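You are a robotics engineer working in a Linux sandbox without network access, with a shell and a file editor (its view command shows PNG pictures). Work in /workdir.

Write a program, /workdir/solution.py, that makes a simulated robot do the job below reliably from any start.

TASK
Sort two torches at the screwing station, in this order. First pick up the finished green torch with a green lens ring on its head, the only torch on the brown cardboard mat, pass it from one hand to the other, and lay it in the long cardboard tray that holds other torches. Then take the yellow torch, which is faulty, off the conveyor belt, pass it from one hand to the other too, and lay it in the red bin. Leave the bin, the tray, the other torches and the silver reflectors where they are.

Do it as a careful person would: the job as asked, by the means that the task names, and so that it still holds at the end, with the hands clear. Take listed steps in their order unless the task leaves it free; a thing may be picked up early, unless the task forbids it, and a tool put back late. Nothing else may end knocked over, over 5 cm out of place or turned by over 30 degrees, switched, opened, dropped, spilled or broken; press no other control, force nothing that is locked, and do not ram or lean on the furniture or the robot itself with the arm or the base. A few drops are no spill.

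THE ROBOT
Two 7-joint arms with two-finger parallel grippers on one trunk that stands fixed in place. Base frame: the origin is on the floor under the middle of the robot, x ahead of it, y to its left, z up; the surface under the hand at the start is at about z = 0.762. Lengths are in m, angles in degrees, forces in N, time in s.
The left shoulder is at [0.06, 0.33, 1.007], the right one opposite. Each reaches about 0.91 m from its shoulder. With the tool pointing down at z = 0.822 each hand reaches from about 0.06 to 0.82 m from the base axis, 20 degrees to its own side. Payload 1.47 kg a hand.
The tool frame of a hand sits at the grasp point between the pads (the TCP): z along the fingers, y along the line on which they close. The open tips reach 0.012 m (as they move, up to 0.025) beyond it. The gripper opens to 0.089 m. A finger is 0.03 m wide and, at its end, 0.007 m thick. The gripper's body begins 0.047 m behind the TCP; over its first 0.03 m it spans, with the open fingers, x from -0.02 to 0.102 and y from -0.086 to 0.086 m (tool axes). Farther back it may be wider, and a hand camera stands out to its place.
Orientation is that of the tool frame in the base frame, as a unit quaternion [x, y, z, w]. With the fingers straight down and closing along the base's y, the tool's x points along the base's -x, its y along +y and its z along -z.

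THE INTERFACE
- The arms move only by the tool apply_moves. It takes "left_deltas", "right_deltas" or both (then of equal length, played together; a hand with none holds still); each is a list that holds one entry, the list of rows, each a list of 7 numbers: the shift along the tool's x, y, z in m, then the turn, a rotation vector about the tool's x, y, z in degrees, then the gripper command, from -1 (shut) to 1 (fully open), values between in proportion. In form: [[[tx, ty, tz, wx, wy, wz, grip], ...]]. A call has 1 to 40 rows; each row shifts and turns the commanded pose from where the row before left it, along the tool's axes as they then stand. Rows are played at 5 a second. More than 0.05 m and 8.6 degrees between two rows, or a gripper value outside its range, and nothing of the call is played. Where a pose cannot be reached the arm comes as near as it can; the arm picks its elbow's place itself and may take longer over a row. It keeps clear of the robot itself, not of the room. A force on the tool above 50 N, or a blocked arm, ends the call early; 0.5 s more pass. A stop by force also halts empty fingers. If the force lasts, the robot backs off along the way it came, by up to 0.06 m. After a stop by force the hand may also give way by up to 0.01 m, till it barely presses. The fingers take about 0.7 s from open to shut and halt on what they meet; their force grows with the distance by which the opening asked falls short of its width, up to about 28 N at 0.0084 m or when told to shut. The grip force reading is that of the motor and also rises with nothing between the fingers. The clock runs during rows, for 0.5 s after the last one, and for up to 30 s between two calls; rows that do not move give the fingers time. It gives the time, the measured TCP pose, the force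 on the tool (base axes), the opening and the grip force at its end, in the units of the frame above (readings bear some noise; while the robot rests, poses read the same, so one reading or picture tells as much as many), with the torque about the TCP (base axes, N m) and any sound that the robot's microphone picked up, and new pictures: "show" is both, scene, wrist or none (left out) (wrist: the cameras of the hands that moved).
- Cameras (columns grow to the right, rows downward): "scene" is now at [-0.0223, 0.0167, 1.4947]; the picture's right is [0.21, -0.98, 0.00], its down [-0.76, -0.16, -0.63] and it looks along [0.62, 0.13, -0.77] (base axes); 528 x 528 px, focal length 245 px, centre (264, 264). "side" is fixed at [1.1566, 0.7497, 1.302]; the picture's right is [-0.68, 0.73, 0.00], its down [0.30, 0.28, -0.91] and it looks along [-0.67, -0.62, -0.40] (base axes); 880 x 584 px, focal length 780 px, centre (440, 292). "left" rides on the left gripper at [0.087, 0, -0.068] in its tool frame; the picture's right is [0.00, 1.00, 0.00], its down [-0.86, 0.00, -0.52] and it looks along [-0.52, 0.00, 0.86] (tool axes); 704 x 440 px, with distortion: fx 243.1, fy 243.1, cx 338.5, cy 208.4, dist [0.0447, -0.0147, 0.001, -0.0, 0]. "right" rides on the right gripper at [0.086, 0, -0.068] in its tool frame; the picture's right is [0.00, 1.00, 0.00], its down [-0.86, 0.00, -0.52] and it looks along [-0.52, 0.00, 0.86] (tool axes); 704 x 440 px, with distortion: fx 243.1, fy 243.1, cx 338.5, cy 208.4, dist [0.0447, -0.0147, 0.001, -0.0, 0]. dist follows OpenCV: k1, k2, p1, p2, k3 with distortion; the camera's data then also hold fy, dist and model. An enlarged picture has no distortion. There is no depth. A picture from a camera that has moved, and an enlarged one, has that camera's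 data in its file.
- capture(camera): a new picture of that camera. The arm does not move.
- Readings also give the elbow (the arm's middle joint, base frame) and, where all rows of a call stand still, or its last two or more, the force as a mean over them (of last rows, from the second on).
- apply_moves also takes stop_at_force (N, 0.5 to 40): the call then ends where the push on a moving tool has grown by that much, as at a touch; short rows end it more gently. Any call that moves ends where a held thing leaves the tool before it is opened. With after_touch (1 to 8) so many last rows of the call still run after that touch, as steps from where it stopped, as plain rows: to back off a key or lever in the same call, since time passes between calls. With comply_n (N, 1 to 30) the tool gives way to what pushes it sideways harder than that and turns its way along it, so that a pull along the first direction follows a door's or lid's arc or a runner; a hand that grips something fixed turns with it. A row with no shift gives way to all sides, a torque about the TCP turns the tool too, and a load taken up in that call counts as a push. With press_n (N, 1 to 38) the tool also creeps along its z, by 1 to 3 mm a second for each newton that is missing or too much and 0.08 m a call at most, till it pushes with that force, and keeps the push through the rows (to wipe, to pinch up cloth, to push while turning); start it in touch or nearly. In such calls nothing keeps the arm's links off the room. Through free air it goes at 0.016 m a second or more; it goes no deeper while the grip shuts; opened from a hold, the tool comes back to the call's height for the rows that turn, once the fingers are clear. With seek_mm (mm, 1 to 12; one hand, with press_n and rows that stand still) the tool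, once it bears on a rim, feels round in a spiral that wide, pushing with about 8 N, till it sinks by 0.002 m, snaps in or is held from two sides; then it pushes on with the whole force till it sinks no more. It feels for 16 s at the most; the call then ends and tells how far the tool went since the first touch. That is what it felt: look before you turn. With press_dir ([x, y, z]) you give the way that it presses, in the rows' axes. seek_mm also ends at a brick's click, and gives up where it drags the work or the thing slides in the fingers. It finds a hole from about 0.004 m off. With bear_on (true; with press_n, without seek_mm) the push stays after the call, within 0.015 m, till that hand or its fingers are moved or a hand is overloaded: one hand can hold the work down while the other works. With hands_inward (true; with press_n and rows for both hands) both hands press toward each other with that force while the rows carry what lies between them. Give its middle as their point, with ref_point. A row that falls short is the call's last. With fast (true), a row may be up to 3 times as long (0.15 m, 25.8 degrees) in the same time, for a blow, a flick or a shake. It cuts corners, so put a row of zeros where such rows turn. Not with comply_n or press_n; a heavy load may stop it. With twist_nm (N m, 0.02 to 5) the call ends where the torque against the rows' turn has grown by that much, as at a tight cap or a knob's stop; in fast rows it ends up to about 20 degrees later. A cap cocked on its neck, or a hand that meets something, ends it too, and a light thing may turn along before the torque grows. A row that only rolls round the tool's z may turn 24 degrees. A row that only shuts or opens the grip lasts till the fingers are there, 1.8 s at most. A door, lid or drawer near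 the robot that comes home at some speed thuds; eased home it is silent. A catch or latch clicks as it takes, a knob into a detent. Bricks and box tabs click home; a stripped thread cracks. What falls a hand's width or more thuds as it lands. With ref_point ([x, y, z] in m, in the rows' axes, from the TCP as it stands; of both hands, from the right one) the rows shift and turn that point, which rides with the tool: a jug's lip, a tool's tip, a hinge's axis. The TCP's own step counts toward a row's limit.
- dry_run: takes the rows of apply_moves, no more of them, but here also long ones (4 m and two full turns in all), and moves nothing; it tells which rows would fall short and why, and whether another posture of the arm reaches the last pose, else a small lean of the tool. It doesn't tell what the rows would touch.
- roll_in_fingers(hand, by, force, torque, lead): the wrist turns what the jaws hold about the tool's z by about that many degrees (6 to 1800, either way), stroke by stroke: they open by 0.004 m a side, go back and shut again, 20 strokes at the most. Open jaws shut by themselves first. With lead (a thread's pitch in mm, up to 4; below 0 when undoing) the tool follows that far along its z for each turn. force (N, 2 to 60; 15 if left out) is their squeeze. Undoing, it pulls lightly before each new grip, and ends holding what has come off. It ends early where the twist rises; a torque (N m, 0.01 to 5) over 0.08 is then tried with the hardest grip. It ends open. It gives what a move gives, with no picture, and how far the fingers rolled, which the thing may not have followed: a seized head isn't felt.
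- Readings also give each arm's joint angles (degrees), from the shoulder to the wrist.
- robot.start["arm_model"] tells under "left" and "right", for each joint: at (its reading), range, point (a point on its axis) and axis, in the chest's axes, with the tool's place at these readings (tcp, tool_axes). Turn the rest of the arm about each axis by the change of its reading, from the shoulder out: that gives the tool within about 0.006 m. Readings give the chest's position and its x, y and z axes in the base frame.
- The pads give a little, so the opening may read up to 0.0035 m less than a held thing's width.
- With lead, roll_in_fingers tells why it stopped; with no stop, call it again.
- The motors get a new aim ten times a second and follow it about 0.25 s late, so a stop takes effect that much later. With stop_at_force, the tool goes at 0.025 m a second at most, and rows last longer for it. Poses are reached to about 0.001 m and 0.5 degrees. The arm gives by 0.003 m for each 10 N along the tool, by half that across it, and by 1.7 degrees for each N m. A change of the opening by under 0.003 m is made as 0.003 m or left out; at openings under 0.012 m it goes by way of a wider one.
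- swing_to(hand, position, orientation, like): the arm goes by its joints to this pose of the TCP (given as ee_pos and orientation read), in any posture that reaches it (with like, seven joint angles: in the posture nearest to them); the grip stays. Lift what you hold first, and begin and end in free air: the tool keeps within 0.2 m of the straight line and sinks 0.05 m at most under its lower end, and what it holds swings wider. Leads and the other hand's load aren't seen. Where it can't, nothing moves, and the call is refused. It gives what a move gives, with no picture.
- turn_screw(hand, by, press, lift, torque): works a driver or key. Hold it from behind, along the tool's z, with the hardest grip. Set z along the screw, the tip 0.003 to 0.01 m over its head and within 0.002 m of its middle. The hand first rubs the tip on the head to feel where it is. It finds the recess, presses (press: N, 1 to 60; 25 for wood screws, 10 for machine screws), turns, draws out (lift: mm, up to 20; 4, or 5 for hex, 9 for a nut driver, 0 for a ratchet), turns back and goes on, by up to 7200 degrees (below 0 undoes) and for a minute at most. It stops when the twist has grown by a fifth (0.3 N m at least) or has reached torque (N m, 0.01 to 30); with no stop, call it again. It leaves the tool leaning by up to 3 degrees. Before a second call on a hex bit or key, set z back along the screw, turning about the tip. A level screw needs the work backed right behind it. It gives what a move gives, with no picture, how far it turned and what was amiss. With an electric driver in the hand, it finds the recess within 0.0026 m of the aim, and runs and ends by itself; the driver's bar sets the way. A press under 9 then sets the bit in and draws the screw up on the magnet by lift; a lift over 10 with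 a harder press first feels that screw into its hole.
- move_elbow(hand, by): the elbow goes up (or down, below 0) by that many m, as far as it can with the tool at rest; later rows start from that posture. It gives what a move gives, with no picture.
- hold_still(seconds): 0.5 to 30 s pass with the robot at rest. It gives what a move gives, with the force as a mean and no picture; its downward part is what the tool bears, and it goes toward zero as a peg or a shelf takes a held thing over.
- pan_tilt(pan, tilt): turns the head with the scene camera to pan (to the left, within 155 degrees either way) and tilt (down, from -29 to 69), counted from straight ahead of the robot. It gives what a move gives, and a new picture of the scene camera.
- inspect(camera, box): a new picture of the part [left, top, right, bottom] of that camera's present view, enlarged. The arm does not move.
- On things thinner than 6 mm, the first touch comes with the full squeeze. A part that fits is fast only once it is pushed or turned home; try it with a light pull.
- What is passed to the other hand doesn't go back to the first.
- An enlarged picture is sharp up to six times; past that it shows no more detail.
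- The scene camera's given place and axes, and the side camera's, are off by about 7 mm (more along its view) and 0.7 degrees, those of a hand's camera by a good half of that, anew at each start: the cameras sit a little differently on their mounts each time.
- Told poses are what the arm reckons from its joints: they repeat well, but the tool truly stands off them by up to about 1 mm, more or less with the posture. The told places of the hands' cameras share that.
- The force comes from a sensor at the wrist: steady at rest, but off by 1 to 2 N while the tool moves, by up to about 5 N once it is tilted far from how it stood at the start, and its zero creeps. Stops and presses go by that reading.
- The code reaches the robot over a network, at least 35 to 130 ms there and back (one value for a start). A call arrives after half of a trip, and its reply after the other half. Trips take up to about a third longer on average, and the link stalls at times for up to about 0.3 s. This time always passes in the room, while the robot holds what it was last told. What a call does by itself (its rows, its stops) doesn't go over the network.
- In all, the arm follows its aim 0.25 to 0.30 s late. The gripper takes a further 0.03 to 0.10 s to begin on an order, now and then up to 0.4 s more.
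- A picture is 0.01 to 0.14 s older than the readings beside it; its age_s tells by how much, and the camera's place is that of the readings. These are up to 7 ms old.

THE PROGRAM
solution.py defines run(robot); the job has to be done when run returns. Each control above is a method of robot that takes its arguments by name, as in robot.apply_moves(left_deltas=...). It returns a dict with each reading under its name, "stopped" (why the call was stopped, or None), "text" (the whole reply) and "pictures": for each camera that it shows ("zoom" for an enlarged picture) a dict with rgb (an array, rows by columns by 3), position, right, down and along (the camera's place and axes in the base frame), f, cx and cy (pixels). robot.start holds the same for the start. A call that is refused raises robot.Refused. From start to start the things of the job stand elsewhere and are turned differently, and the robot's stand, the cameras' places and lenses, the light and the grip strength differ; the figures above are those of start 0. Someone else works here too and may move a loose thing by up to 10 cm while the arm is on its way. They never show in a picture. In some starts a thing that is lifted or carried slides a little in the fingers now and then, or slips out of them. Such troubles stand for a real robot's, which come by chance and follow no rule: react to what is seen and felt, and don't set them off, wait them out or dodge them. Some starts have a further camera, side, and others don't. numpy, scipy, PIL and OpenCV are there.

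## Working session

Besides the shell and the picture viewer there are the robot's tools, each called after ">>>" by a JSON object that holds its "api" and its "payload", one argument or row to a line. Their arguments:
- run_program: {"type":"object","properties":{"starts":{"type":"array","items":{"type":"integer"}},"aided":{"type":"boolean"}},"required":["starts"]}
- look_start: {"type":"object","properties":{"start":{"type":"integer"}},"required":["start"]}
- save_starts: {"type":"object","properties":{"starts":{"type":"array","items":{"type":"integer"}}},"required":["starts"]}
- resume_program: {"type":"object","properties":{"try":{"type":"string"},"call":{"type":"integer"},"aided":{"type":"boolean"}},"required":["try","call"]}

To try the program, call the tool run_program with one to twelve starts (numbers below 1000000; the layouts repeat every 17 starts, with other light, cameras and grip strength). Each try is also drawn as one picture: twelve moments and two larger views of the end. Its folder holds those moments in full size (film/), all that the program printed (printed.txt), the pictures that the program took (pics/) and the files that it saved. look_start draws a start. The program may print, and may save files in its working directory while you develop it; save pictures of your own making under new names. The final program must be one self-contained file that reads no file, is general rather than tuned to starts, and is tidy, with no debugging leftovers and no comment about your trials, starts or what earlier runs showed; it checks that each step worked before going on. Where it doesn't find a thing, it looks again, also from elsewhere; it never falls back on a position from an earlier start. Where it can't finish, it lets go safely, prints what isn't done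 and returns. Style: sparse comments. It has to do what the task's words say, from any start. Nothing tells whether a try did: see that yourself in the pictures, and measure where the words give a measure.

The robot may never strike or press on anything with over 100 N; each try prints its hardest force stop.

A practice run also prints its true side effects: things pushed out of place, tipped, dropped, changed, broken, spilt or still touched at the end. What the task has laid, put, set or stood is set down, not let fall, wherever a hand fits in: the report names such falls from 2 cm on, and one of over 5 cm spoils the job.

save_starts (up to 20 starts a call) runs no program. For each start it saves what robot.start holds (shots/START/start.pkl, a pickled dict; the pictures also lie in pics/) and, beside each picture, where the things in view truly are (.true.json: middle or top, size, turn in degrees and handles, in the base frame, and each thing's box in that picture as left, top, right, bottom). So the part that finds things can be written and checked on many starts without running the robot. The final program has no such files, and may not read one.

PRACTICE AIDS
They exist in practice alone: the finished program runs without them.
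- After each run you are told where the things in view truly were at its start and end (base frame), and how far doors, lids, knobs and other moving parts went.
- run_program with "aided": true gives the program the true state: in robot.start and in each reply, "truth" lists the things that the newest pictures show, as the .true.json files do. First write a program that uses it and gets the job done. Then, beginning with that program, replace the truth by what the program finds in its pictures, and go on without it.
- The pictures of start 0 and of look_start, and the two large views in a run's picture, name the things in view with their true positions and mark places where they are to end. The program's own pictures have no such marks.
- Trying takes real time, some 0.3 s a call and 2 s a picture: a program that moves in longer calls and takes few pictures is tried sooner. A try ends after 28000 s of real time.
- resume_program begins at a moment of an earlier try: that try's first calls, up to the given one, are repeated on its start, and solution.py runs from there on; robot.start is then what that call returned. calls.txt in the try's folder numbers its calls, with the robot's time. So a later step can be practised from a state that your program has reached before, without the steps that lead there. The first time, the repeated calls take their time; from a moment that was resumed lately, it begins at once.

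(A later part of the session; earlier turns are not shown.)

>>> {"api": "run_program", "payload": {
  "starts": [2,3,5],
  "aided": true
}}

```text
start 2: the program ran to its end; ended at 236 s after 150 calls; force stops 1, the hardest at 64 N; side effects: reject bin was pushed out of place; belt torch was pushed out of place; finished torch was dropped, not set down; belt torch was dropped, not set down; unscrewed torch was let fall 15 cm into its place; picture: runs/011_start2/film.png
truly, at the start (base frame, m): green-ringed torch middle [0.424, -0.085, 0.785], turned -90.0 degrees; cardboard tray top [0.398, 0.199, 0.766], turned -89.0 degrees; unscrewed torch middle [0.777, 0.006, 0.781], turned -83.0 degrees; red reject bin top [0.428, -0.224, 0.765], turned 113.0 degrees; reject bin middle [0.428, -0.224, 0.792], turned 113.0 degrees; reflector middle [0.488, 0.25, 0.796], turned 17.0 degrees; cardboard tray middle [0.398, 0.199, 0.795], turned -89.0 degrees; screwed torch middle [0.386, 0.252, 0.787], turned 92.0 degrees; reflector middle [0.488, 0.289, 0.8], turned -32.0 degrees; fitted reflector middle [0.491, -0.085, 0.788], turned -90.0 degrees; lens ring middle [0.504, -0.085, 0.793], turned -90.0 degrees; screwed torch middle [0.409, 0.316, 0.787], turned 92.0 degrees; reflector middle [0.56, 0.204, 0.773], turned 50.0 degrees; reflector middle [0.488, 0.371, 0.823], turned -15.0 degrees; screwed torch middle [0.391, 0.366, 0.787], turned -89.0 degrees; screwdriver bit middle [0.343, -0.365, 0.781], turned to -0.0 degrees (shut 0.0, open 360.0)
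truly, at the end (base frame, m): green-ringed torch middle [0.452, -0.031, 0.785], turned -87.0 degrees; cardboard tray top [0.398, 0.199, 0.766], turned -89.0 degrees; unscrewed torch middle [0.423, -0.078, 0.787], turned 78.0 degrees; red reject bin top [0.324, -0.158, 0.765], turned 85.0 degrees; feeder power switch middle [0.571, -0.457, 0.904], turned to 12.0 degrees (shut -12.0, open 12.0); screw feeder middle [0.508, -0.408, 0.832], turned -94.0 degrees; reflector middle [0.487, 0.25, 0.796], turned 17.0 degrees; torch switch middle [0.427, 0.108, 0.809], slid to -0.0 (shut 0.0, open 0.005); screwed torch middle [0.386, 0.252, 0.787], turned 92.0 degrees; reflector middle [0.488, 0.289, 0.8], turned -32.0 degrees; screw middle [0.543, -0.449, 0.84], turned -101.0 degrees; cardboard tray middle [0.398, 0.199, 0.795], turned -89.0 degrees; reflector middle [0.488, 0.371, 0.822], turned -17.0 degrees; screwdriver bit middle [0.343, -0.365, 0.781], turned to -0.0 degrees (shut 0.0, open 360.0); screwed torch middle [0.409, 0.316, 0.787], turned 92.0 degrees; unscrewed torch middle [0.405, 0.107, 0.788], turned 91.0 degrees
truly, parts that move: screwdriver bit turns from 0 (shut) to 360 (open) degrees: -0 at the start, -0 to -0 on the way, -0 at the end; feeder power switch turns from -12 (shut) to 12 (open) degrees: 12 at the start, 12 to 12 on the way, 12 at the end; torch plug slider slides from 0 (shut) to 16 (open) mm: 0 at the start, 0 to 0 on the way, 0 at the end; torch switch slides from 0 (shut) to 5 (open) mm: 0 at the start, 0 to 0 on the way, -0 at the end; green-ringed torch switch slides from 0 (shut) to 5 (open) mm: -0 at the start, -0 to -0 on the way, -0 at the end; screwdriver lever turns from 0 (shut) to 4 (open) degrees: -0 at the start, -0 to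 -0 on the way, -0 at the end
  FAULT drop green ('hand_over', 'go') right [ 0.376 -0.083  0.95 ]
The green torch slipped out of the right hand; looking for it.
    find green torch True [ 0.454 -0.031  0.788] yaw 2 err [-1.  3.  3.] -0.3 share 1.00 85
    draw_clear
    find green torch True [ 0.458 -0.063  0.787] yaw 8 err [  1. -10.   0.] 6.1 share 0.47 85
    find green torch True [ 0.576 -0.079  0.789] yaw 159 err [119. -26.   2.] -22.5 share 0.85 62
    find green torch False [ 0.576 -0.079  0.789] yaw 159 err [119. -26.   2.] -22.5 share 0.24 83
    follow green torch False [ 0.576 -0.079  0.789] yaw 159 err [119. -26.   2.] -22.5 share 0.24 83
    find green torch False [ 0.576 -0.079  0.789] yaw 159 err [119. -26.   2.] -22.5 share 0.28 72
    find green torch True [0.751 0.088 0.802] yaw 12 err [294. 141.  15.] 9.6 share 0.90 78
  FAULT drop yellow ('hand_over', 'go') left [0.727 0.002 0.95 ]
  TRUTH moved reject bin [0.428, -0.224, 0.792] 113.0 [0.431, -0.234, 0.792] 108.0
The yellow torch slipped out of the left hand; looking for it.
    find yellow torch True [ 0.51  -0.123  0.787] yaw 13 err [1. 3. 1.] 0.4 share 0.95 81
  TRUTH moved reject bin [0.431, -0.233, 0.792] 109.0 [0.429, -0.227, 0.792] 108.0
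  TRUTH moved reject bin [0.428, -0.226, 0.792] 107.0 [0.427, -0.22, 0.792] 106.0
  TRUTH moved reject bin [0.427, -0.22, 0.792] 106.0 [0.426, -0.221, 0.939] 107.0
  TRUTH moved reject bin [0.426, -0.221, 0.939] 107.0 [0.399, -0.157, 0.991] 94.0
  STOP 141 stopped in row 16 (right hand): the force on the tool passed its limit at 64 N (the readings are from after the stop); the commanded pose is now the measured one
Stopped: the left hand was held up on its way.
  TRUTH moved reject bin [0.398, -0.158, 0.994] 94.0 [0.395, -0.145, 1.025] 91.0
  TRUTH moved reject bin [0.395, -0.145, 1.025] 91.0 [0.396, -0.15, 1.029] 92.0
  TRUTH moved reject bin [0.396, -0.15, 1.029] 92.0 [0.321, -0.15, 0.869] 91.0
  TRUTH moved reject bin [0.321, -0.15, 0.869] 91.0 [0.318, -0.153, 0.808] 90.0
  TRUTH moved reject bin [0.318, -0.154, 0.808] 91.0 [0.324, -0.158, 0.792] 85.0
    set_down
Not done: the yellow torch is not laid in the red bin.
scenario 2 unused [] calls 150 pics 48 t 235.8

start 3: the program ran to its end; ended at 197 s after 137 calls; force stops 0; side effects: none; picture: runs/011_start3/film.png
truly, at the start (base frame, m): green-ringed torch middle [0.424, -0.085, 0.785], turned -90.0 degrees; cardboard tray top [0.398, 0.199, 0.766], turned -89.0 degrees; unscrewed torch middle [0.777, 0.006, 0.781], turned -83.0 degrees; red reject bin top [0.35, -0.259, 0.765], turned 91.0 degrees; reject bin middle [0.35, -0.259, 0.792], turned 91.0 degrees; cardboard tray middle [0.398, 0.199, 0.795], turned -89.0 degrees; reflector middle [0.488, 0.25, 0.796], turned 17.0 degrees; screwed torch middle [0.386, 0.252, 0.787], turned 92.0 degrees; screwdriver bit middle [0.343, -0.365, 0.781], turned to -0.0 degrees (shut 0.0, open 360.0); reflector middle [0.488, 0.289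, 0.8], turned -32.0 degrees; reflector middle [0.56, 0.204, 0.773], turned 50.0 degrees; screw feeder middle [0.508, -0.408, 0.832], turned -94.0 degrees; fitted reflector middle [0.491, -0.085, 0.788], turned -90.0 degrees; feeder power switch middle [0.571, -0.457, 0.904], turned to 12.0 degrees (shut -12.0, open 12.0); lens ring middle [0.504, -0.085, 0.793], turned -90.0 degrees; screwed torch middle [0.409, 0.316, 0.787], turned 92.0 degrees
truly, at the end (base frame, m): green-ringed torch middle [0.4, 0.11, 0.791], turned 177.0 degrees; cardboard tray top [0.398, 0.199, 0.766], turned -89.0 degrees; unscrewed torch middle [0.351, -0.26, 0.79], turned 3.0 degrees; red reject bin top [0.35, -0.259, 0.765], turned 91.0 degrees; reflector middle [0.488, 0.25, 0.797], turned 17.0 degrees; screwed torch middle [0.386, 0.252, 0.787], turned 92.0 degrees; reflector middle [0.488, 0.289, 0.8], turned -32.0 degrees; cardboard tray middle [0.398, 0.199, 0.795], turned -89.0 degrees; torch switch middle [0.328, -0.241, 0.791], slid to 0.0001 (shut 0.0, open 0.005); reflector middle [0.488, 0.371, 0.823], turned -15.0 degrees; screwed torch middle [0.409, 0.316, 0.787], turned 92.0 degrees; reject bin middle [0.35, -0.259, 0.792], turned 91.0 degrees; lens ring middle [0.481, 0.11, 0.796], turned 177.0 degrees; fitted reflector middle [0.467, 0.111, 0.792], turned 150.0 degrees; green-ringed torch switch middle [0.424, 0.091, 0.793], slid to -0.0 (shut 0.0, open 0.005); green-ringed torch plug slider middle [0.338, 0.098, 0.787], slid to 0.0001 (shut 0.0, open 0.016)
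truly, parts that move: screwdriver bit turns from 0 (shut) to 360 (open) degrees: -0 at the start, -0 to -0 on the way, -0 at the end; feeder power switch turns from -12 (shut) to 12 (open) degrees: 12 at the start, 12 to 12 on the way, 12 at the end; green-ringed torch plug slider slides from 0 (shut) to 16 (open) mm: 0 at the start, 0 to 0.5 on the way, 0.1 at the end; green-ringed torch switch slides from 0 (shut) to 5 (open) mm: -0 at the start, -0 to 0.1 on the way, -0 at the end; screwdriver lever turns from 0 (shut) to 4 (open) degrees: -0 at the start, -0 to -0 on the way, -0 at the end; torch plug slider slides from 0 (shut) to 16 (open) mm: 0 at the start, 0 to 0.3 on the way, 0 at the end; torch switch slides from 0 (shut) to 5 (open) mm: 0 at the start, 0 to 0.1 on the way, 0.1 at the end
  FAULT drop green ('hand_over', 'go') right [ 0.44  -0.085  0.991]
The green torch slipped out of the right hand; looking for it.
    find green torch True [ 0.495 -0.085  0.849] yaw 114 err [-0.  1.  0.] 27.4 share 0.88 48
  POSTURE 42 right [-16. -49.  71. 166. -37.  -0.  99.] [-0.1288, -0.2229, 1.2109]
  POSTURE 43 right [-35. -65. 101. 165. -28. -17. 112.] [-0.1297, -0.1319, 1.1229]
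  POSTURE 44 right [-36. -65. 101. 165. -28. -17. 112.] [-0.129, -0.1322, 1.123]
  POSTURE 45 right [-35. -65. 101. 165. -28. -17. 112.] [-0.1288, -0.1321, 1.1241]
    set_down
  FAULT drop yellow ('hand_over', 'go') left [ 0.44  -0.085  0.99 ]
The yellow torch slipped out of the left hand; looking for it.
    find yellow torch True [ 0.565 -0.077  0.788] yaw -179 err [1. 1. 3.] -89.7 share 1.00 91
  POSTURE 113 left [-46.  92.  90. 140.   9.  -5. -10.] [0.3011, 0.505, 0.9989]
  POSTURE 121 left [-46.  91.  90. 140.   9.  -5. -10.] [0.2999, 0.506, 0.999]
scenario 3 unused [] calls 137 pics 52 t 196.6

start 5: the program ran to its end; ended at 355 s after 245 calls; force stops 0; side effects: none; picture: runs/011_start5/film.png
truly, at the start (base frame, m): green-ringed torch middle [0.474, -0.035, 0.785], turned -90.0 degrees; cardboard tray top [0.448, 0.249, 0.766], turned -89.0 degrees; unscrewed torch middle [0.827, 0.056, 0.781], turned -83.0 degrees; red reject bin top [0.412, -0.2, 0.765], turned 91.0 degrees; cardboard tray middle [0.448, 0.249, 0.795], turned -89.0 degrees; screwed torch middle [0.436, 0.302, 0.787], turned 92.0 degrees; reflector middle [0.538, 0.3, 0.796], turned 17.0 degrees; reflector middle [0.538, 0.339, 0.8], turned -32.0 degrees; screwed torch middle [0.459, 0.366, 0.787], turned 92.0 degrees; reflector middle [0.61, 0.254, 0.773], turned 50.0 degrees; reject bin middle [0.412, -0.2, 0.792], turned 91.0 degrees; reflector middle [0.538, 0.421, 0.823], turned -15.0 degrees; screwed torch middle [0.442, 0.416, 0.787], turned -89.0 degrees; fitted reflector middle [0.541, -0.035, 0.788], turned -90.0 degrees; lens ring middle [0.554, -0.035, 0.793], turned -90.0 degrees; screwdriver bit middle [0.393, -0.315, 0.781], turned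 to -0.0 degrees (shut 0.0, open 360.0)
truly, at the end (base frame, m): green-ringed torch middle [0.453, 0.156, 0.791], turned 89.0 degrees; cardboard tray top [0.449, 0.25, 0.766], turned -88.0 degrees; unscrewed torch middle [0.412, -0.193, 0.789], turned 91.0 degrees; red reject bin top [0.412, -0.2, 0.765], turned 91.0 degrees; torch switch middle [0.434, -0.192, 0.809], slid to -0.0 (shut 0.0, open 0.005); green-ringed torch switch middle [0.475, 0.17, 0.806], slid to -0.0 (shut 0.0, open 0.005); torch plug slider middle [0.349, -0.194, 0.795], slid to 0.0 (shut 0.0, open 0.016); reject bin middle [0.412, -0.2, 0.792], turned 91.0 degrees; cardboard tray middle [0.449, 0.25, 0.795], turned -88.0 degrees; screwed torch middle [0.437, 0.302, 0.787], turned 92.0 degrees; fitted reflector middle [0.52, 0.156, 0.791], turned 81.0 degrees; screwdriver bit middle [0.393, -0.315, 0.781], turned to -0.0 degrees (shut 0.0, open 360.0); lens ring middle [0.534, 0.159, 0.795], turned 89.0 degrees; reflector middle [0.538, 0.295, 0.794], turned 21.0 degrees; screw middle [0.569, -0.38, 0.84], turned -133.0 degrees; screw feeder middle [0.558, -0.358, 0.832], turned -94.0 degrees
truly, parts that move: screwdriver bit turns from 0 (shut) to 360 (open) degrees: -0 at the start, -0 to -0 on the way, -0 at the end; feeder power switch turns from -12 (shut) to 12 (open) degrees: 12 at the start, 12 to 12 on the way, 12 at the end; green-ringed torch plug slider slides from 0 (shut) to 16 (open) mm: 0 at the start, 0 to 0 on the way, 0 at the end; green-ringed torch switch slides from 0 (shut) to 5 (open) mm: 0 at the start, 0 to 0 on the way, -0 at the end; screwdriver lever turns from 0 (shut) to 4 (open) degrees: -0 at the start, -0 to -0 on the way, -0 at the end; torch plug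 slider slides from 0 (shut) to 16 (open) mm: 0 at the start, 0 to 0 on the way, 0 at the end; torch switch slides from 0 (shut) to 5 (open) mm: 0 at the start, 0 to 0 on the way, -0 at the end
  FAULT drop green ('hover', 'travel') left [ 0.531 -0.016  0.991]
The green torch slipped out of the left hand; looking for it.
    draw_clear
  FAULT drop yellow ('hover', 'travel') right [ 0.517 -0.08   0.987]
The yellow torch slipped out of the right hand; looking for it.
    find yellow torch True [0.579 0.003 0.786] yaw -6 err [52.  3.  1.] 2.0 share 0.53 72
    find yellow torch True [0.529 0.002 0.786] yaw -8 err [2. 2. 1.] 0.2 share 0.95 81
    draw_clear
    draw_clear
    draw_clear
    draw_clear
    draw_clear
    draw_clear
    draw_clear
    draw_clear
    draw_clear
scenario 5 unused [] calls 245 pics 64 t 355.0
```

```bash
cd /workdir; f() { grep -v -E "POSTURE|hold_still" | sed -E 's/ \[[- 0-9]+\] w/ w/; s/stopped in row.*/STOP/' | cut -c1-120; }; sed -n '/FAULT/,$p' runs/011_start2/log.txt | f | sed -n 6,52p; echo ...; sed -n '/FAULT drop yellow/,$p' runs/011_start2/log.txt | f | sed -n 8,34p; echo == 5; sed -n '/FAULT drop yellow/,$p' runs/011_start5/log.txt | f | sed -n 12,50p
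```

```text
#26 t=32.8 move_elbow l [0.42  0.22  1.059] w 0.0701 F [0.1, -0.2, -0.3] 
#26 t=32.8 move_elbow r [ 0.42 -0.22  1.06] w 0.0 F [0.0, 0.2, -0.3] 
#27 t=33.7 move_elbow l [0.42  0.22  1.059] w 0.0701 F [0.1, -0.1, -0.1] 
#27 t=33.7 move_elbow r [ 0.42 -0.22  1.06] w 0.0 F [0.0, 0.3, 0.0] 
#28 t=36.4 6 r [ 0.425 -0.078  1.029] w 0.0888 F [0.1, 0.1, -0.6] 
#29 pic 13 right look_over/still_there
    find green torch True [ 0.454 -0.031  0.788] yaw 2 err [-1.  3.  3.] -0.3 share 1.00 85
    follow green torch True [ 0.454 -0.031  0.788] yaw 2 err [-1.  3.  3.] -0.3 share 1.00 85
#30 t=40.3 7 r [ 0.41  -0.033  0.867] w 0.0595 F [0.0, -0.1, -0.4] 
#31 pic 14 right pick/still_there
    follow green torch True [ 0.453 -0.033  0.785] yaw 1 err [-2.  1.  0.] -0.6 share 1.00 138
#32 t=41.4 1 r [ 0.408 -0.035  0.853] w 0.0595 F [0.2, -0.2, 0.0] 
#33 t=42.6 13 r [ 0.409 -0.035  0.851] w 0.0595 F [-0.3, -0.9, 2.0] STOP
#35 t=45.3 4 r [ 0.407 -0.035  0.949] w 0.0595 F [0.3, 0.1, 0.0] 
#36 t=47.2 4 r [ 0.439 -0.032  0.874] w 0.0 F [0.3, -0.1, 0.5] 
#37 t=50.2 15 r [ 0.438 -0.033  0.827] w 0.0 F [0.0, -0.3, 0.5] STOP
#39 t=53.5 7 r [ 0.438 -0.068  0.825] w 0.0 F [-0.4, -0.4, 1.6] 
    draw_clear
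#40 t=55.4 6 r [ 0.438 -0.068  0.95 ] w 0.0 F [-0.2, 0.1, -0.3] 
#41 t=57.7 5 r [ 0.392 -0.033  1.029] w 0.0888 F [-0.1, 0.1, -0.1] 
#42 pic 15 right look_over/still_there
    find green torch True [ 0.458 -0.063  0.787] yaw 8 err [  1. -10.   0.] 6.1 share 0.47 85
    follow green torch True [ 0.458 -0.063  0.787] yaw 8 err [  1. -10.   0.] 6.1 share 0.47 85
#43 t=61.4 7 r [ 0.413 -0.07   0.866] w 0.0595 F [0.1, 0.2, 0.1] 
#44 pic 16 right pick/still_there
    find green torch True [ 0.576 -0.079  0.789] yaw 159 err [119. -26.   2.] -22.5 share 0.85 62
    follow green torch True [ 0.576 -0.079  0.789] yaw 159 err [119. -26.   2.] -22.5 share 0.85 62
#45 t=64.3 4 r [ 0.413 -0.07   0.951] w 0.0595 F [0.1, 0.1, -0.3] 
#46 t=66.6 6 r [ 0.518 -0.079  1.03 ] w 0.0888 F [-0.1, 0.3, -0.5] 
#47 pic 17 right look_over/still_there
    find green torch False [ 0.576 -0.079  0.789] yaw 159 err [119. -26.   2.] -22.5 share 0.24 83
    follow green torch False [ 0.576 -0.079  0.789] yaw 159 err [119. -26.   2.] -22.5 share 0.24 83
#48 t=68.8 2 r [ 0.515 -0.078  1.08 ] w 0.0888 F [0.0, 0.1, -0.4] 
#49 pic 18 right still_there/recover
    find green torch False [ 0.576 -0.079  0.789] yaw 159 err [119. -26.   2.] -22.5 share 0.28 72
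#50 t=72.7 6 r [ 0.666 -0.079  1.08 ] w 0.0888 F [0.0, 0.0, 0.1] 
#51 pic 19 right still_there/recover
    find green torch True [0.751 0.088 0.802] yaw 12 err [294. 141.  15.] 9.6 share 0.90 78
#52 t=76.2 5 l [0.419 0.328 1.06 ] w 0.0701 F [0.0, -0.3, 0.0] 
#53 t=78.4 7 r [0.651 0.088 1.03 ] w 0.0888 F [0.1, -0.1, -0.3] 
#54 pic 20 right look_over/still_there
    follow green torch True [0.749 0.096 0.796] yaw -1 err [292. 149.   9.] -3.4 share 1.00 80
#55 t=81.7 6 r [0.702 0.097 0.892] w 0.0595 F [-0.1, 0.0, 0.1] 
#56 pic 21 right pick/still_there
    follow green torch True [0.751 0.096 0.776] yaw -3 err [294. 149. -11.] -4.5 share 1.00 128
#57 t=84.0 3 r [0.702 0.098 0.949] w 0.0595 F [0.2, 0.2, -0.3] 
#58 t=86.1 5 r [0.651 0.096 1.03 ] w 0.0888 F [-0.3, 0.2, -0.3] 
...
#110 t=163.2 move_elbow r [ 0.42  -0.221  1.061] w 0.0701 F [-0.2, 0.4, 0.2] 
#111 t=164.2 move_elbow l [0.419 0.219 1.06 ] w 0.0 F [0.2, -0.3, 0.1] 
#111 t=164.2 move_elbow r [ 0.42  -0.221  1.061] w 0.0701 F [-0.1, 0.5, 0.2] 
#112 t=165.9 5 r [ 0.421 -0.302  1.06 ] w 0.0701 F [-0.2, 0.4, 0.2] 
#113 t=169.2 10 l [ 0.496 -0.063  1.03 ] w 0.0888 F [0.0, 0.0, -0.1] 
#114 pic 39 left look_over/still_there
    find yellow torch True [ 0.51  -0.123  0.787] yaw 13 err [1. 3. 1.] 0.4 share 0.95 81
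    follow yellow torch True [ 0.51  -0.123  0.787] yaw 13 err [1. 3. 1.] 0.4 share 0.95 81
#115 t=171.6 4 r [ 0.42  -0.364  1.06 ] w 0.0701 F [-0.1, 0.3, 0.3] 
#116 t=173.1 4 l [ 0.45  -0.123  1.03 ] w 0.0888 F [0.2, 0.0, 0.0] 
#117 pic 40 left look_over/still_there
    follow yellow torch True [ 0.509 -0.123  0.787] yaw 13 err [-0.  3.  1.] 0.4 share 0.96 85
#118 t=175.8 8 l [ 0.465 -0.134  0.866] w 0.06 F [0.1, -0.1, 0.1] 
#119 pic 41 left pick/still_there
    follow yellow torch True [ 0.505 -0.125  0.781] yaw 12 err [-4.  1. -5.] -0.5 share 0.93 141
#120 t=176.9 1 l [ 0.462 -0.134  0.849] w 0.06 F [-0.1, 0.1, 0.1] 
#121 t=178.3 12 l [ 0.463 -0.135  0.843] w 0.06 F [0.8, -0.7, 0.2] STOP
#123 t=181.2 5 l [ 0.462 -0.135  0.95 ] w 0.06 F [0.1, -0.1, 0.1] 
#124 t=183.5 6 l [ 0.445 -0.125  1.03 ] w 0.0888 F [0.2, 0.1, 0.2] 
#125 pic 42 left look_over/still_there
    follow yellow torch True [ 0.508 -0.123  0.789] yaw 13 err [0. 2. 3.] 0.4 share 0.86 86
#126 t=186.2 8 l [ 0.451 -0.136  0.864] w 0.06 F [0.1, -0.3, 0.5] 
#127 pic 43 left pick/still_there
    follow yellow torch True [ 0.504 -0.122  0.777] yaw 15 err [-4.  3. -9.] 1.6 share 0.89 134
#128 t=187.4 1 l [ 0.446 -0.137  0.849] w 0.06 F [0.0, 0.0, -0.1] 
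  TRUTH moved reject bin [0.431, -0.233, 0.792] 109.0 [0.429, -0.227, 0.792] 108.0
#129 t=190.7 13 l [ 0.446 -0.138  0.789] w 0.06 F [0.0, -1.1, 0.8] 
== 5
    find yellow torch True [0.579 0.003 0.786] yaw -6 err [52.  3.  1.] 2.0 share 0.53 72
    follow yellow torch True [0.579 0.003 0.786] yaw -6 err [52.  3.  1.] 2.0 share 0.53 72
#105 t=142.6 8 r [0.517 0.004 1.03 ] w 0.0888 F [0.3, -0.1, 0.3] 
#106 pic 37 right look_over/still_there
    find yellow torch True [0.529 0.002 0.786] yaw -8 err [2. 2. 1.] 0.2 share 0.95 81
    follow yellow torch True [0.529 0.002 0.786] yaw -8 err [2. 2. 1.] 0.2 share 0.95 81
#107 t=145.7 7 r [0.537 0.001 0.869] w 0.06 F [0.7, -0.6, 0.5] 
#108 pic 38 right pick/still_there
    follow yellow torch True [0.526 0.001 0.782] yaw -8 err [-1.  1. -3.] -0.0 share 0.95 148
#109 t=146.6 1 r [ 0.533 -0.001  0.855] w 0.06 F [0.9, -0.4, -0.1] 
#110 t=149.7 13 r [ 0.534 -0.001  0.805] w 0.06 F [0.4, -0.8, -0.1] STOP
#112 t=152.6 6 r [ 0.533 -0.001  0.95 ] w 0.06 F [0.7, -0.7, 0.2] 
#113 t=153.8 3 r [0.511 0.003 0.869] w 0.0 F [0.4, -0.9, -0.1] 
#114 t=156.6 14 r [0.511 0.003 0.826] w 0.0 F [0.5, -0.6, -0.1] STOP
#116 t=159.8 8 r [ 0.506 -0.031  0.822] w 0.0 F [0.9, -0.4, -0.2] 
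    draw_clear
#117 t=161.7 6 r [ 0.505 -0.031  0.951] w 0.0 F [0.6, -0.6, 0.0] 
#118 t=163.9 5 r [0.466 0.    1.03 ] w 0.0888 F [-0.1, -0.6, 0.4] 
#119 pic 39 right look_over/still_there
    follow yellow torch True [0.528 0.002 0.783] yaw -8 err [ 1.  1. -2.] 0.2 share 0.95 85
#120 t=166.4 7 r [0.537 0.002 0.866] w 0.0595 F [0.5, -0.6, 0.6] 
#121 pic 40 right pick/still_there
    follow yellow torch True [0.526 0.001 0.782] yaw -8 err [-1.  0. -3.] -0.0 share 0.95 151
#122 t=167.5 1 r [ 0.534 -0.001  0.854] w 0.0595 F [0.7, -0.6, -0.1] 
#123 t=170.4 12 r [0.533 0.    0.807] w 0.0595 F [0.6, -0.7, 0.0] STOP
#125 t=173.2 6 r [0.532 0.001 0.95 ] w 0.0595 F [0.6, -0.4, 0.0] 
#126 t=174.5 3 r [0.512 0.003 0.87 ] w 0.0 F [0.5, -0.4, -0.2] 
#127 t=177.3 14 r [0.512 0.003 0.825] w 0.0 F [0.8, -0.2, 0.6] STOP
#129 t=180.6 8 r [ 0.507 -0.032  0.822] w 0.0 F [0.5, -0.7, -0.2] 
    draw_clear
#130 t=182.4 6 r [ 0.507 -0.033  0.95 ] w 0.0 F [0.7, -0.5, -0.1] 
#131 t=184.6 5 r [0.465 0.002 1.03 ] w 0.0883 F [-0.2, -0.2, 0.4] 
#132 pic 41 right look_over/still_there
    follow yellow torch True [0.529 0.003 0.783] yaw -8 err [ 1.  1. -2.] 0.1 share 0.95 85
#133 t=187.4 7 r [0.538 0.002 0.867] w 0.0595 F [0.2, -1.0, -0.6] 
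#134 pic 42 right pick/still_there
    follow yellow torch True [0.527 0.002 0.782] yaw -8 err [-1. -0. -3.] -0.1 share 0.95 151
#135 t=188.3 1 r [0.535 0.001 0.855] w 0.0595 F [0.5, -0.7, 0.3] 
#136 t=191.2 12 r [0.535 0.    0.806] w 0.0592 F [0.4, -0.8, 0.2] STOP
```

```bash
cd /workdir; ls; ls dev; wc -l dev/p*.py; cat dev/build.sh; cat dev/p1_geom.py dev/p2_vision.py
```

```text
dev
pics
runs
shots
solution.py
start0
v
bak
build.sh
common.py
e1.py
e2.py
faults.py
kin.py
lib0.py
mont.py
p1_geom.py
p2_vision.py
p3_calib.py
p4_find.py
p5_arms.py
p6_job.py
scen.py
shapefit.py
t_a.py
t_b.py
t_c.py
t_cal.py
t_d.py
t_err.py
t_find.py
t_hold.py
t_size.py
t_tray.py
t_tray2.py
t_tray3.py
t_tray4.py
wrap.py
  153 dev/p1_geom.py
  175 dev/p2_vision.py
   36 dev/p3_calib.py
  290 dev/p4_find.py
  175 dev/p5_arms.py
  345 dev/p6_job.py
 1174 total
#!/bin/bash
cd /workdir/dev
python3 - "$1" <<'P'
import sys,pickle
s='\n\n\n'.join(open(f'{n}.py').read().strip('\n') for n in ('p1_geom','p2_vision','p3_calib','p4_find','p5_arms','p6_job'))+'\n'
if sys.argv[1] in('dev','fault'): s+=open('wrap.py').read()
if sys.argv[1]=='fault':
    P={}
    for i in range(17):
        d=pickle.load(open(f'../shots/{i}/start.pkl','rb')); P[i]=list(d['left_ee_pos'])+list(d['right_ee_pos'])
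    s+='\n_PRINTS='+repr(P)+'\n'+open('scen.py').read()+open('faults.py').read()
open('/workdir/solution.py','w').write(s)
compile(s,'s','exec'); print(s.count('\n'),'lines')
P
"""Sort two torches: the green one into the tray, the yellow one into the red bin.

Each torch is picked up near its tail, offered sideways to the other hand, which
takes it by the middle from the opposite face, and lowered until it touches.
Things are found by fitting their outlines in the hand cameras' pictures.
"""
from functools import cached_property
from itertools import product

import cv2
import numpy as np
from scipy.spatial.transform import Rotation

UP = np.array([0.0, 0.0, 1.0])
BENCH = 0.762
FLOOR = BENCH + 0.003                # inner floor of the tray and of the bin
TAIL = -0.084                        # the torch's x runs from tail to head, 0 at its middle
REST_HEIGHT = 0.023                  # of the torch's middle when it lies on a flat surface
REST_PITCH = 4.8                     # its wide head then lifts that end
TAIL_GRIPS = (-0.045, -0.06, -0.03, 0.015)       # places along the torch, the best first
MIDDLE_GRIPS = (0.008, -0.015, -0.04)
STANDING_LEAN = 40                   # of the tool, for a torch that stands on its head
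PAD = 0.012                          # the pads close on a torch this far beyond the TCP
MAX_OPENING, GRASP_OPENING, TAKE_OPENING = 0.089, 0.06, 0.07
TRAVEL_HEIGHT, OFFER_HEIGHT = 0.95, 0.99
WORK_AREA = np.array([0.35, 0.0]), 0.6           # middle and radius of what the arms can reach


def unit(v):
    return np.asarray(v, float) / np.linalg.norm(v)


def turn(axis, degrees):
    return Rotation.from_rotvec(unit(axis) * np.radians(degrees)).as_matrix()


def heading(yaw):
    return np.array([np.cos(np.radians(yaw)), np.sin(np.radians(yaw)), 0.0])


def bearing(v):
    return np.degrees(np.arctan2(v[1], v[0]))


def wrap(angle, period=360.0):
    return (angle + period / 2) % period - period / 2


def frame(z, x):
    z = unit(z)
    x = unit(x - z * np.dot(x, z))
    return np.column_stack([x, np.cross(z, x), z])


class Pose:
    def __init__(self, p, R):
        self.p, self.R = np.array(p, float), np.array(R, float)

    def __mul__(self, other):
        return Pose(self(other.p), self.R @ other.R)

    def __call__(self, points):
        return np.asarray(points, float) @ self.R.T + self.p

    def inverse(self):
        return Pose(-self.R.T @ self.p, self.R.T)

    def shifted(self, by):
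        return Pose(self.p + by, self.R)

    def nudged(self, step):
        """Shift and rotation vector along the pose's own axes."""
        return self * Pose(step[:3], Rotation.from_rotvec(step[3:]).as_matrix())

    def offset_to(self, other):
        rel = self.inverse() * other
        return np.r_[rel.p, Rotation.from_matrix(rel.R).as_rotvec()]

    def gap(self, other):
        """Distance and angle to another pose."""
        offset = self.offset_to(other)
        return np.linalg.norm(offset[:3]), np.degrees(np.linalg.norm(offset[3:]))

    @property
    def yaw(self):
        return bearing(self.R[:, 0])


ORIGIN = Pose(np.zeros(3), np.eye(3))


def level(x, y, z, yaw, pitch=0.0):
    return Pose([x, y, z], turn(UP, yaw) @ turn([0, 1, 0], -pitch))


def standing(torch_pose):
    return torch_pose.R[2, 0] < -0.9


def downward(p, yaw=0.0, lean=0.0):
    """Tool pointing down, camera toward yaw, fingertips leaning that way."""
    return Pose(p, turn(UP, yaw) @ turn([0, 1, 0], -lean) @ np.diag([1.0, -1.0, -1.0]))


def sideways(p, toward, lean):
    """Tool level, pointing to the left (+1) or right (-1), camera ahead."""
    return Pose(p, turn([1, 0, 0], 90 * toward) @ downward(p, 0, lean).R)


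def rounded(a, b, r, n=7):
    t = np.linspace(0, np.pi / 2, n)
    quarter = np.column_stack([a - r + r * np.cos(t), b - r + r * np.sin(t)])
    return np.vstack([quarter * s for s in ((1, 1), (-1, 1), (-1, -1), (1, -1))])


def loft(sections, axis):
    return np.vstack([np.insert(rounded(a, b, r), axis, at, axis=1) for at, a, b, r in sections])


def torch_shape(ringed, on_side=False):
    """Convex pieces of a torch."""
    body = [(TAIL, 0.0175, 0.0122, 0.007)]
    body += [(s, 0.0205, 0.0153, 0.009) for s in (TAIL + 0.004, -0.04, 0.0, 0.04)]
    head = [(0.036, 0.0208, 0.016, 0.011), (0.044, 0.0235, 0.022, 0.021)]
    head += [(s, r, r, r) for s, r in ((0.052, 0.026), (0.060, 0.0275), (0.084, 0.0275))]
    ring = [(s, 0.03, 0.03, 0.03) for s in (0.074, 0.0875)]
    order = [0, 2, 1] if on_side else [0, 1, 2]
    return [loft(part, 0)[:, order] for part in ([body, head, ring] if ringed else [body, head])]


def block(x, ys, zs):
    return np.array([[i, j, k] for i in (-x, x) for j in ys for k in zs])


def finger_root(opening):
    """Tool z of the fingers' joints, which swing forward as the gripper closes."""
    return 0.055 * np.sqrt(1 - min((opening / 2 - 0.009) / 0.055, 1) ** 2) - 0.091


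def gripper_shape(opening, margin=0.0):
    """Convex pieces of the fingers, their links and the palm, in the tool frame."""
    y, z, m = opening / 2, finger_root(opening), margin
    pad = np.vstack([block(0.015 + m, (y - m, y + 0.007 + m), (z + 0.061 + m,)),
                     block(0.015 + m, (y - m, y + 0.013 + m), (z + 0.020,))])
    heel = np.vstack([block(0.015 + m, (y - m, y + 0.018 + m), (z + 0.020 + m,)),
                      block(0.015 + m, (y + 0.005 - m, y + 0.033 + m), (z - 0.003,))])
    link = np.vstack([block(0.015 + m, (y + 0.005 - m, y + 0.033 + m), (z + m,)),
                      block(0.015 + m, (0.02, y + 0.042 + m), (z - 0.03,))])
    palm = np.vstack([block(0.02 + m, (-0.045, 0.045), (-0.047 + m,)),
                      block(0.034 + m, (-0.055, 0.055), (-0.055, -0.075))])
    return [part * s for part in (pad, heel, link) for s in ([1, 1, 1], [1, -1, 1])] + [palm]


class View:
    """An undistorted picture with its camera; `hidden` marks what cannot be judged."""

    def __init__(self, picture):
        self.K = np.array([[picture["f"], 0, picture["cx"]],
                           [0, picture.get("fy", picture["f"]), picture["cy"]], [0, 0, 1.0]])
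        axes = np.column_stack([picture[k] for k in ("right", "down", "along")])
        self.camera = Pose(picture["position"], Rotation.from_matrix(axes).as_matrix())
        dist = np.array(picture.get("dist", np.zeros(5)), float)
        rgb = np.ascontiguousarray(picture["rgb"])
        self.rgb = cv2.undistort(rgb, self.K, dist).astype(np.float32)
        seen = cv2.undistort(np.full(rgb.shape[:2], 255, np.uint8), self.K, dist)
        self.hidden = (seen < 250).astype(np.float32)

    def project(self, points):
        local = self.camera.inverse()(points)
        depth = local[..., 2]
        pixels = (local / np.maximum(depth, 1e-3)[..., None]) @ self.K.T
        return pixels[..., :2], depth

    def sample(self, image, pixels, outside=0.0):
        grid = np.clip(pixels, -1e4, 1e4).astype(np.float32)
        flat = grid.ndim == 2
        values = cv2.remap(image, grid[None] if flat else grid, None, cv2.INTER_LINEAR,
                           borderMode=cv2.BORDER_CONSTANT, borderValue=outside)
        return values[0] if flat else values

    def silhouette(self, shape, pose):
        mask = np.zeros(self.hidden.shape, np.uint8)
        for piece in shape:
            pixels, depth = self.project(pose(piece))
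            if (depth > 0.01).sum() >= 3:
                hull = cv2.convexHull(np.round(pixels[depth > 0.01]).astype(np.int32))
                cv2.fillConvexPoly(mask, hull, 1)
        return mask

    def hide(self, shape, pose, grow=0):
        mask = cv2.dilate(self.silhouette(shape, pose), np.ones((2 * grow + 1,) * 2, np.uint8))
        self.hidden = np.maximum(self.hidden, mask)

    @cached_property
    def plastic(self):
        """How far each pixel has the torches' bright green or yellow."""
        r, g, b = cv2.split(self.rgb)
        return ramp((g - b) / (g + 100), 0.22, 0.42) * ramp(g / (r + 1), 0.55, 0.68)

    @cached_property
    def yellow(self):
        return self.plastic * ramp(self.rgb[..., 0] / (self.rgb[..., 1] + 1), 0.7, 0.9)

    @cached_property
    def red(self):
        r, g, b = cv2.split(self.rgb)
        return ramp((r - g) / (r + 25), 0.28, 0.46) * ramp((b + 8) / (g + 8), 0.6, 0.8)

    @cached_property
    def warm(self):
        """Cardboard or torch, as against bench, belt, floor and bin."""
        r, _, b = cv2.split(cv2.GaussianBlur(self.rgb, (0, 0), 0.8))
        return np.maximum(ramp((r - b) / (r + 25), 0.1, 0.25) * (1 - self.red), self.plastic)

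    @cached_property
    def card(self):
        return self.warm * (1 - self.plastic)


def ramp(x, low, high):
    return np.clip((x - low) / (high - low), 0, 1).astype(np.float32)


def outline(shape, pose, view, spacing=4.0):
    """Points of the shape on its outline in the view, and their outward normals there."""
    hulls = []
    for piece in shape:
        pixels, depth = view.project(pose(piece))
        ahead = depth > 0.015
        if ahead.sum() >= 3:
            order = cv2.convexHull(pixels[ahead].astype(np.float32), returnPoints=False).ravel()
            hulls.append((piece[ahead][order], pixels[ahead][order]))
    points, normals = [np.empty((0, 3))], [np.empty((0, 2))]
    for i, (corners, pixels) in enumerate(hulls):
        edges = np.roll(pixels, -1, axis=0) - pixels
        lengths = np.linalg.norm(edges, axis=1) + 1e-9
        ends = np.cumsum(lengths)
        at = np.arange(0, ends[-1], max(spacing, ends[-1] / 400))
        k = np.searchsorted(ends, at)
        share = 1 - (ends[k] - at) / lengths[k]
        mine = corners[k] + (np.roll(corners, -1, axis=0) - corners)[k] * share[:, None]
        outward = edges[k][:, ::-1] * [1, -1] / lengths[k, None]
        keep = np.ones(len(mine), bool)
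        spots = view.project(pose(mine))[0] + outward
        for j, (_, other) in enumerate(hulls):
            if j != i:
                sides = (np.roll(other, -1, axis=0) - other)[:, ::-1] * [1, -1]
                keep &= (spots @ sides.T - (other * sides).sum(1)).max(1) > 0
        points.append(mine[keep])
        normals.append(outward[keep])
    return np.vstack(points), np.vstack(normals)


class Solid:
    """A thing whose outline is the edge of a coloured patch."""

    def __init__(self, shape, colour):
        self.shape, self.colour = shape, colour

    def contour(self, pose, view):
        return outline(self.shape, pose, view)

    def edges(self, view, lines):
        v = view.sample(getattr(view, self.colour), lines)
        return (v[:, :-4] + v[:, 1:-3] - v[:, 3:-1] - v[:, 4:]) / 2


def match_edges(model, pose, view, reach):
    """For each visible contour point, the offset to the best edge along its normal."""
    points, normals = model.contour(pose, view)
    pixels, depth = view.project(pose(points))
    if len(points):
        near = pixels[:, None] + normals[:, None] * np.array([-3.0, 0.0, 3.0])[:, None]
        visible = (depth > 0.015) & (view.sample(view.hidden, near, 1.0).max(1) < 0.3)
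        points, normals, pixels, depth = (a[visible] for a in (points, normals, pixels, depth))
    if not len(points):
        return points, normals, np.empty(0), np.empty(0), np.empty(0)
    limit = np.clip(reach * view.K[0, 0] / depth, 2.5, 60)
    steps = np.arange(-int(limit.max()) - 3, int(limit.max()) + 4.0)
    lines = pixels[:, None] + normals[:, None] * steps[:, None]
    strength = model.edges(view, lines) * (view.sample(view.hidden, lines[:, 2:-2], 1.0) < 0.3)
    steps = steps[2:-2]
    ratio = np.abs(steps) / limit[:, None]
    best = np.argmax(strength * np.where(ratio <= 1, 1 - 0.3 * ratio, 0), axis=1)
    window = np.abs(steps - steps[best][:, None]) <= 2
    mass = np.maximum(strength, 0) ** 2 * window + 1e-9 * window
    offsets = (mass * steps).sum(1) / mass.sum(1)
    found = (strength[np.arange(len(best)), best] > 0.35) & (np.abs(offsets) <= limit)
    return points, normals, offsets, found, limit


def track(model, pose, views, spread, reaches=(0.016, 0.016, 0.010, 0.006, 0.004, 0.003)):
    """Fit the pose to the views. `spread` is how far it may give along and about its axes.

    Returns the pose, the share of the visible contour that lies on an edge, and the count.
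    """
    start = pose
    stiffness = 1 / np.r_[spread[:3], np.radians(spread[3:])]
    for reach in reaches:
        J, wanted, limits = [], [], []
        for view in views:
            points, normals, offsets, found, limit = match_edges(model, pose, view, reach)
            if not found.any():
                continue
            points, normals = points[found], normals[found]
            here = view.project(pose(points))[0]
            moved = [view.project(pose.nudged(d)(points))[0] - here for d in np.eye(6) * 1e-5]
            J.append(np.column_stack([(m * normals).sum(1) / 1e-5 for m in moved]))
            wanted.append(offsets[found])
            limits.append(limit[found])
        if not J:
            return pose, 0.0, 0
        J, wanted, limits = np.vstack(J), np.concatenate(wanted), np.concatenate(limits)
        step, pull = np.zeros(6), -start.offset_to(pose) * stiffness
        for tolerance in (2.0, 0.7, 0.4, 0.25):
            scale = np.maximum(tolerance * limits, 0.8)
            weight = 0.35 / np.sqrt(1 + ((wanted - J @ step) / scale) ** 2)
            step = np.linalg.lstsq(np.vstack([J * weight[:, None], np.diag(stiffness)]),
                                   np.r_[wanted * weight, pull], rcond=None)[0]
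        pose = pose.nudged(step)
    return (pose, *support(model, pose, views))


def support(model, pose, views, reach=0.0025):
    found = np.concatenate([match_edges(model, pose, view, reach)[3] for view in views])
    return (found.mean() if len(found) else 0.0), len(found)
```

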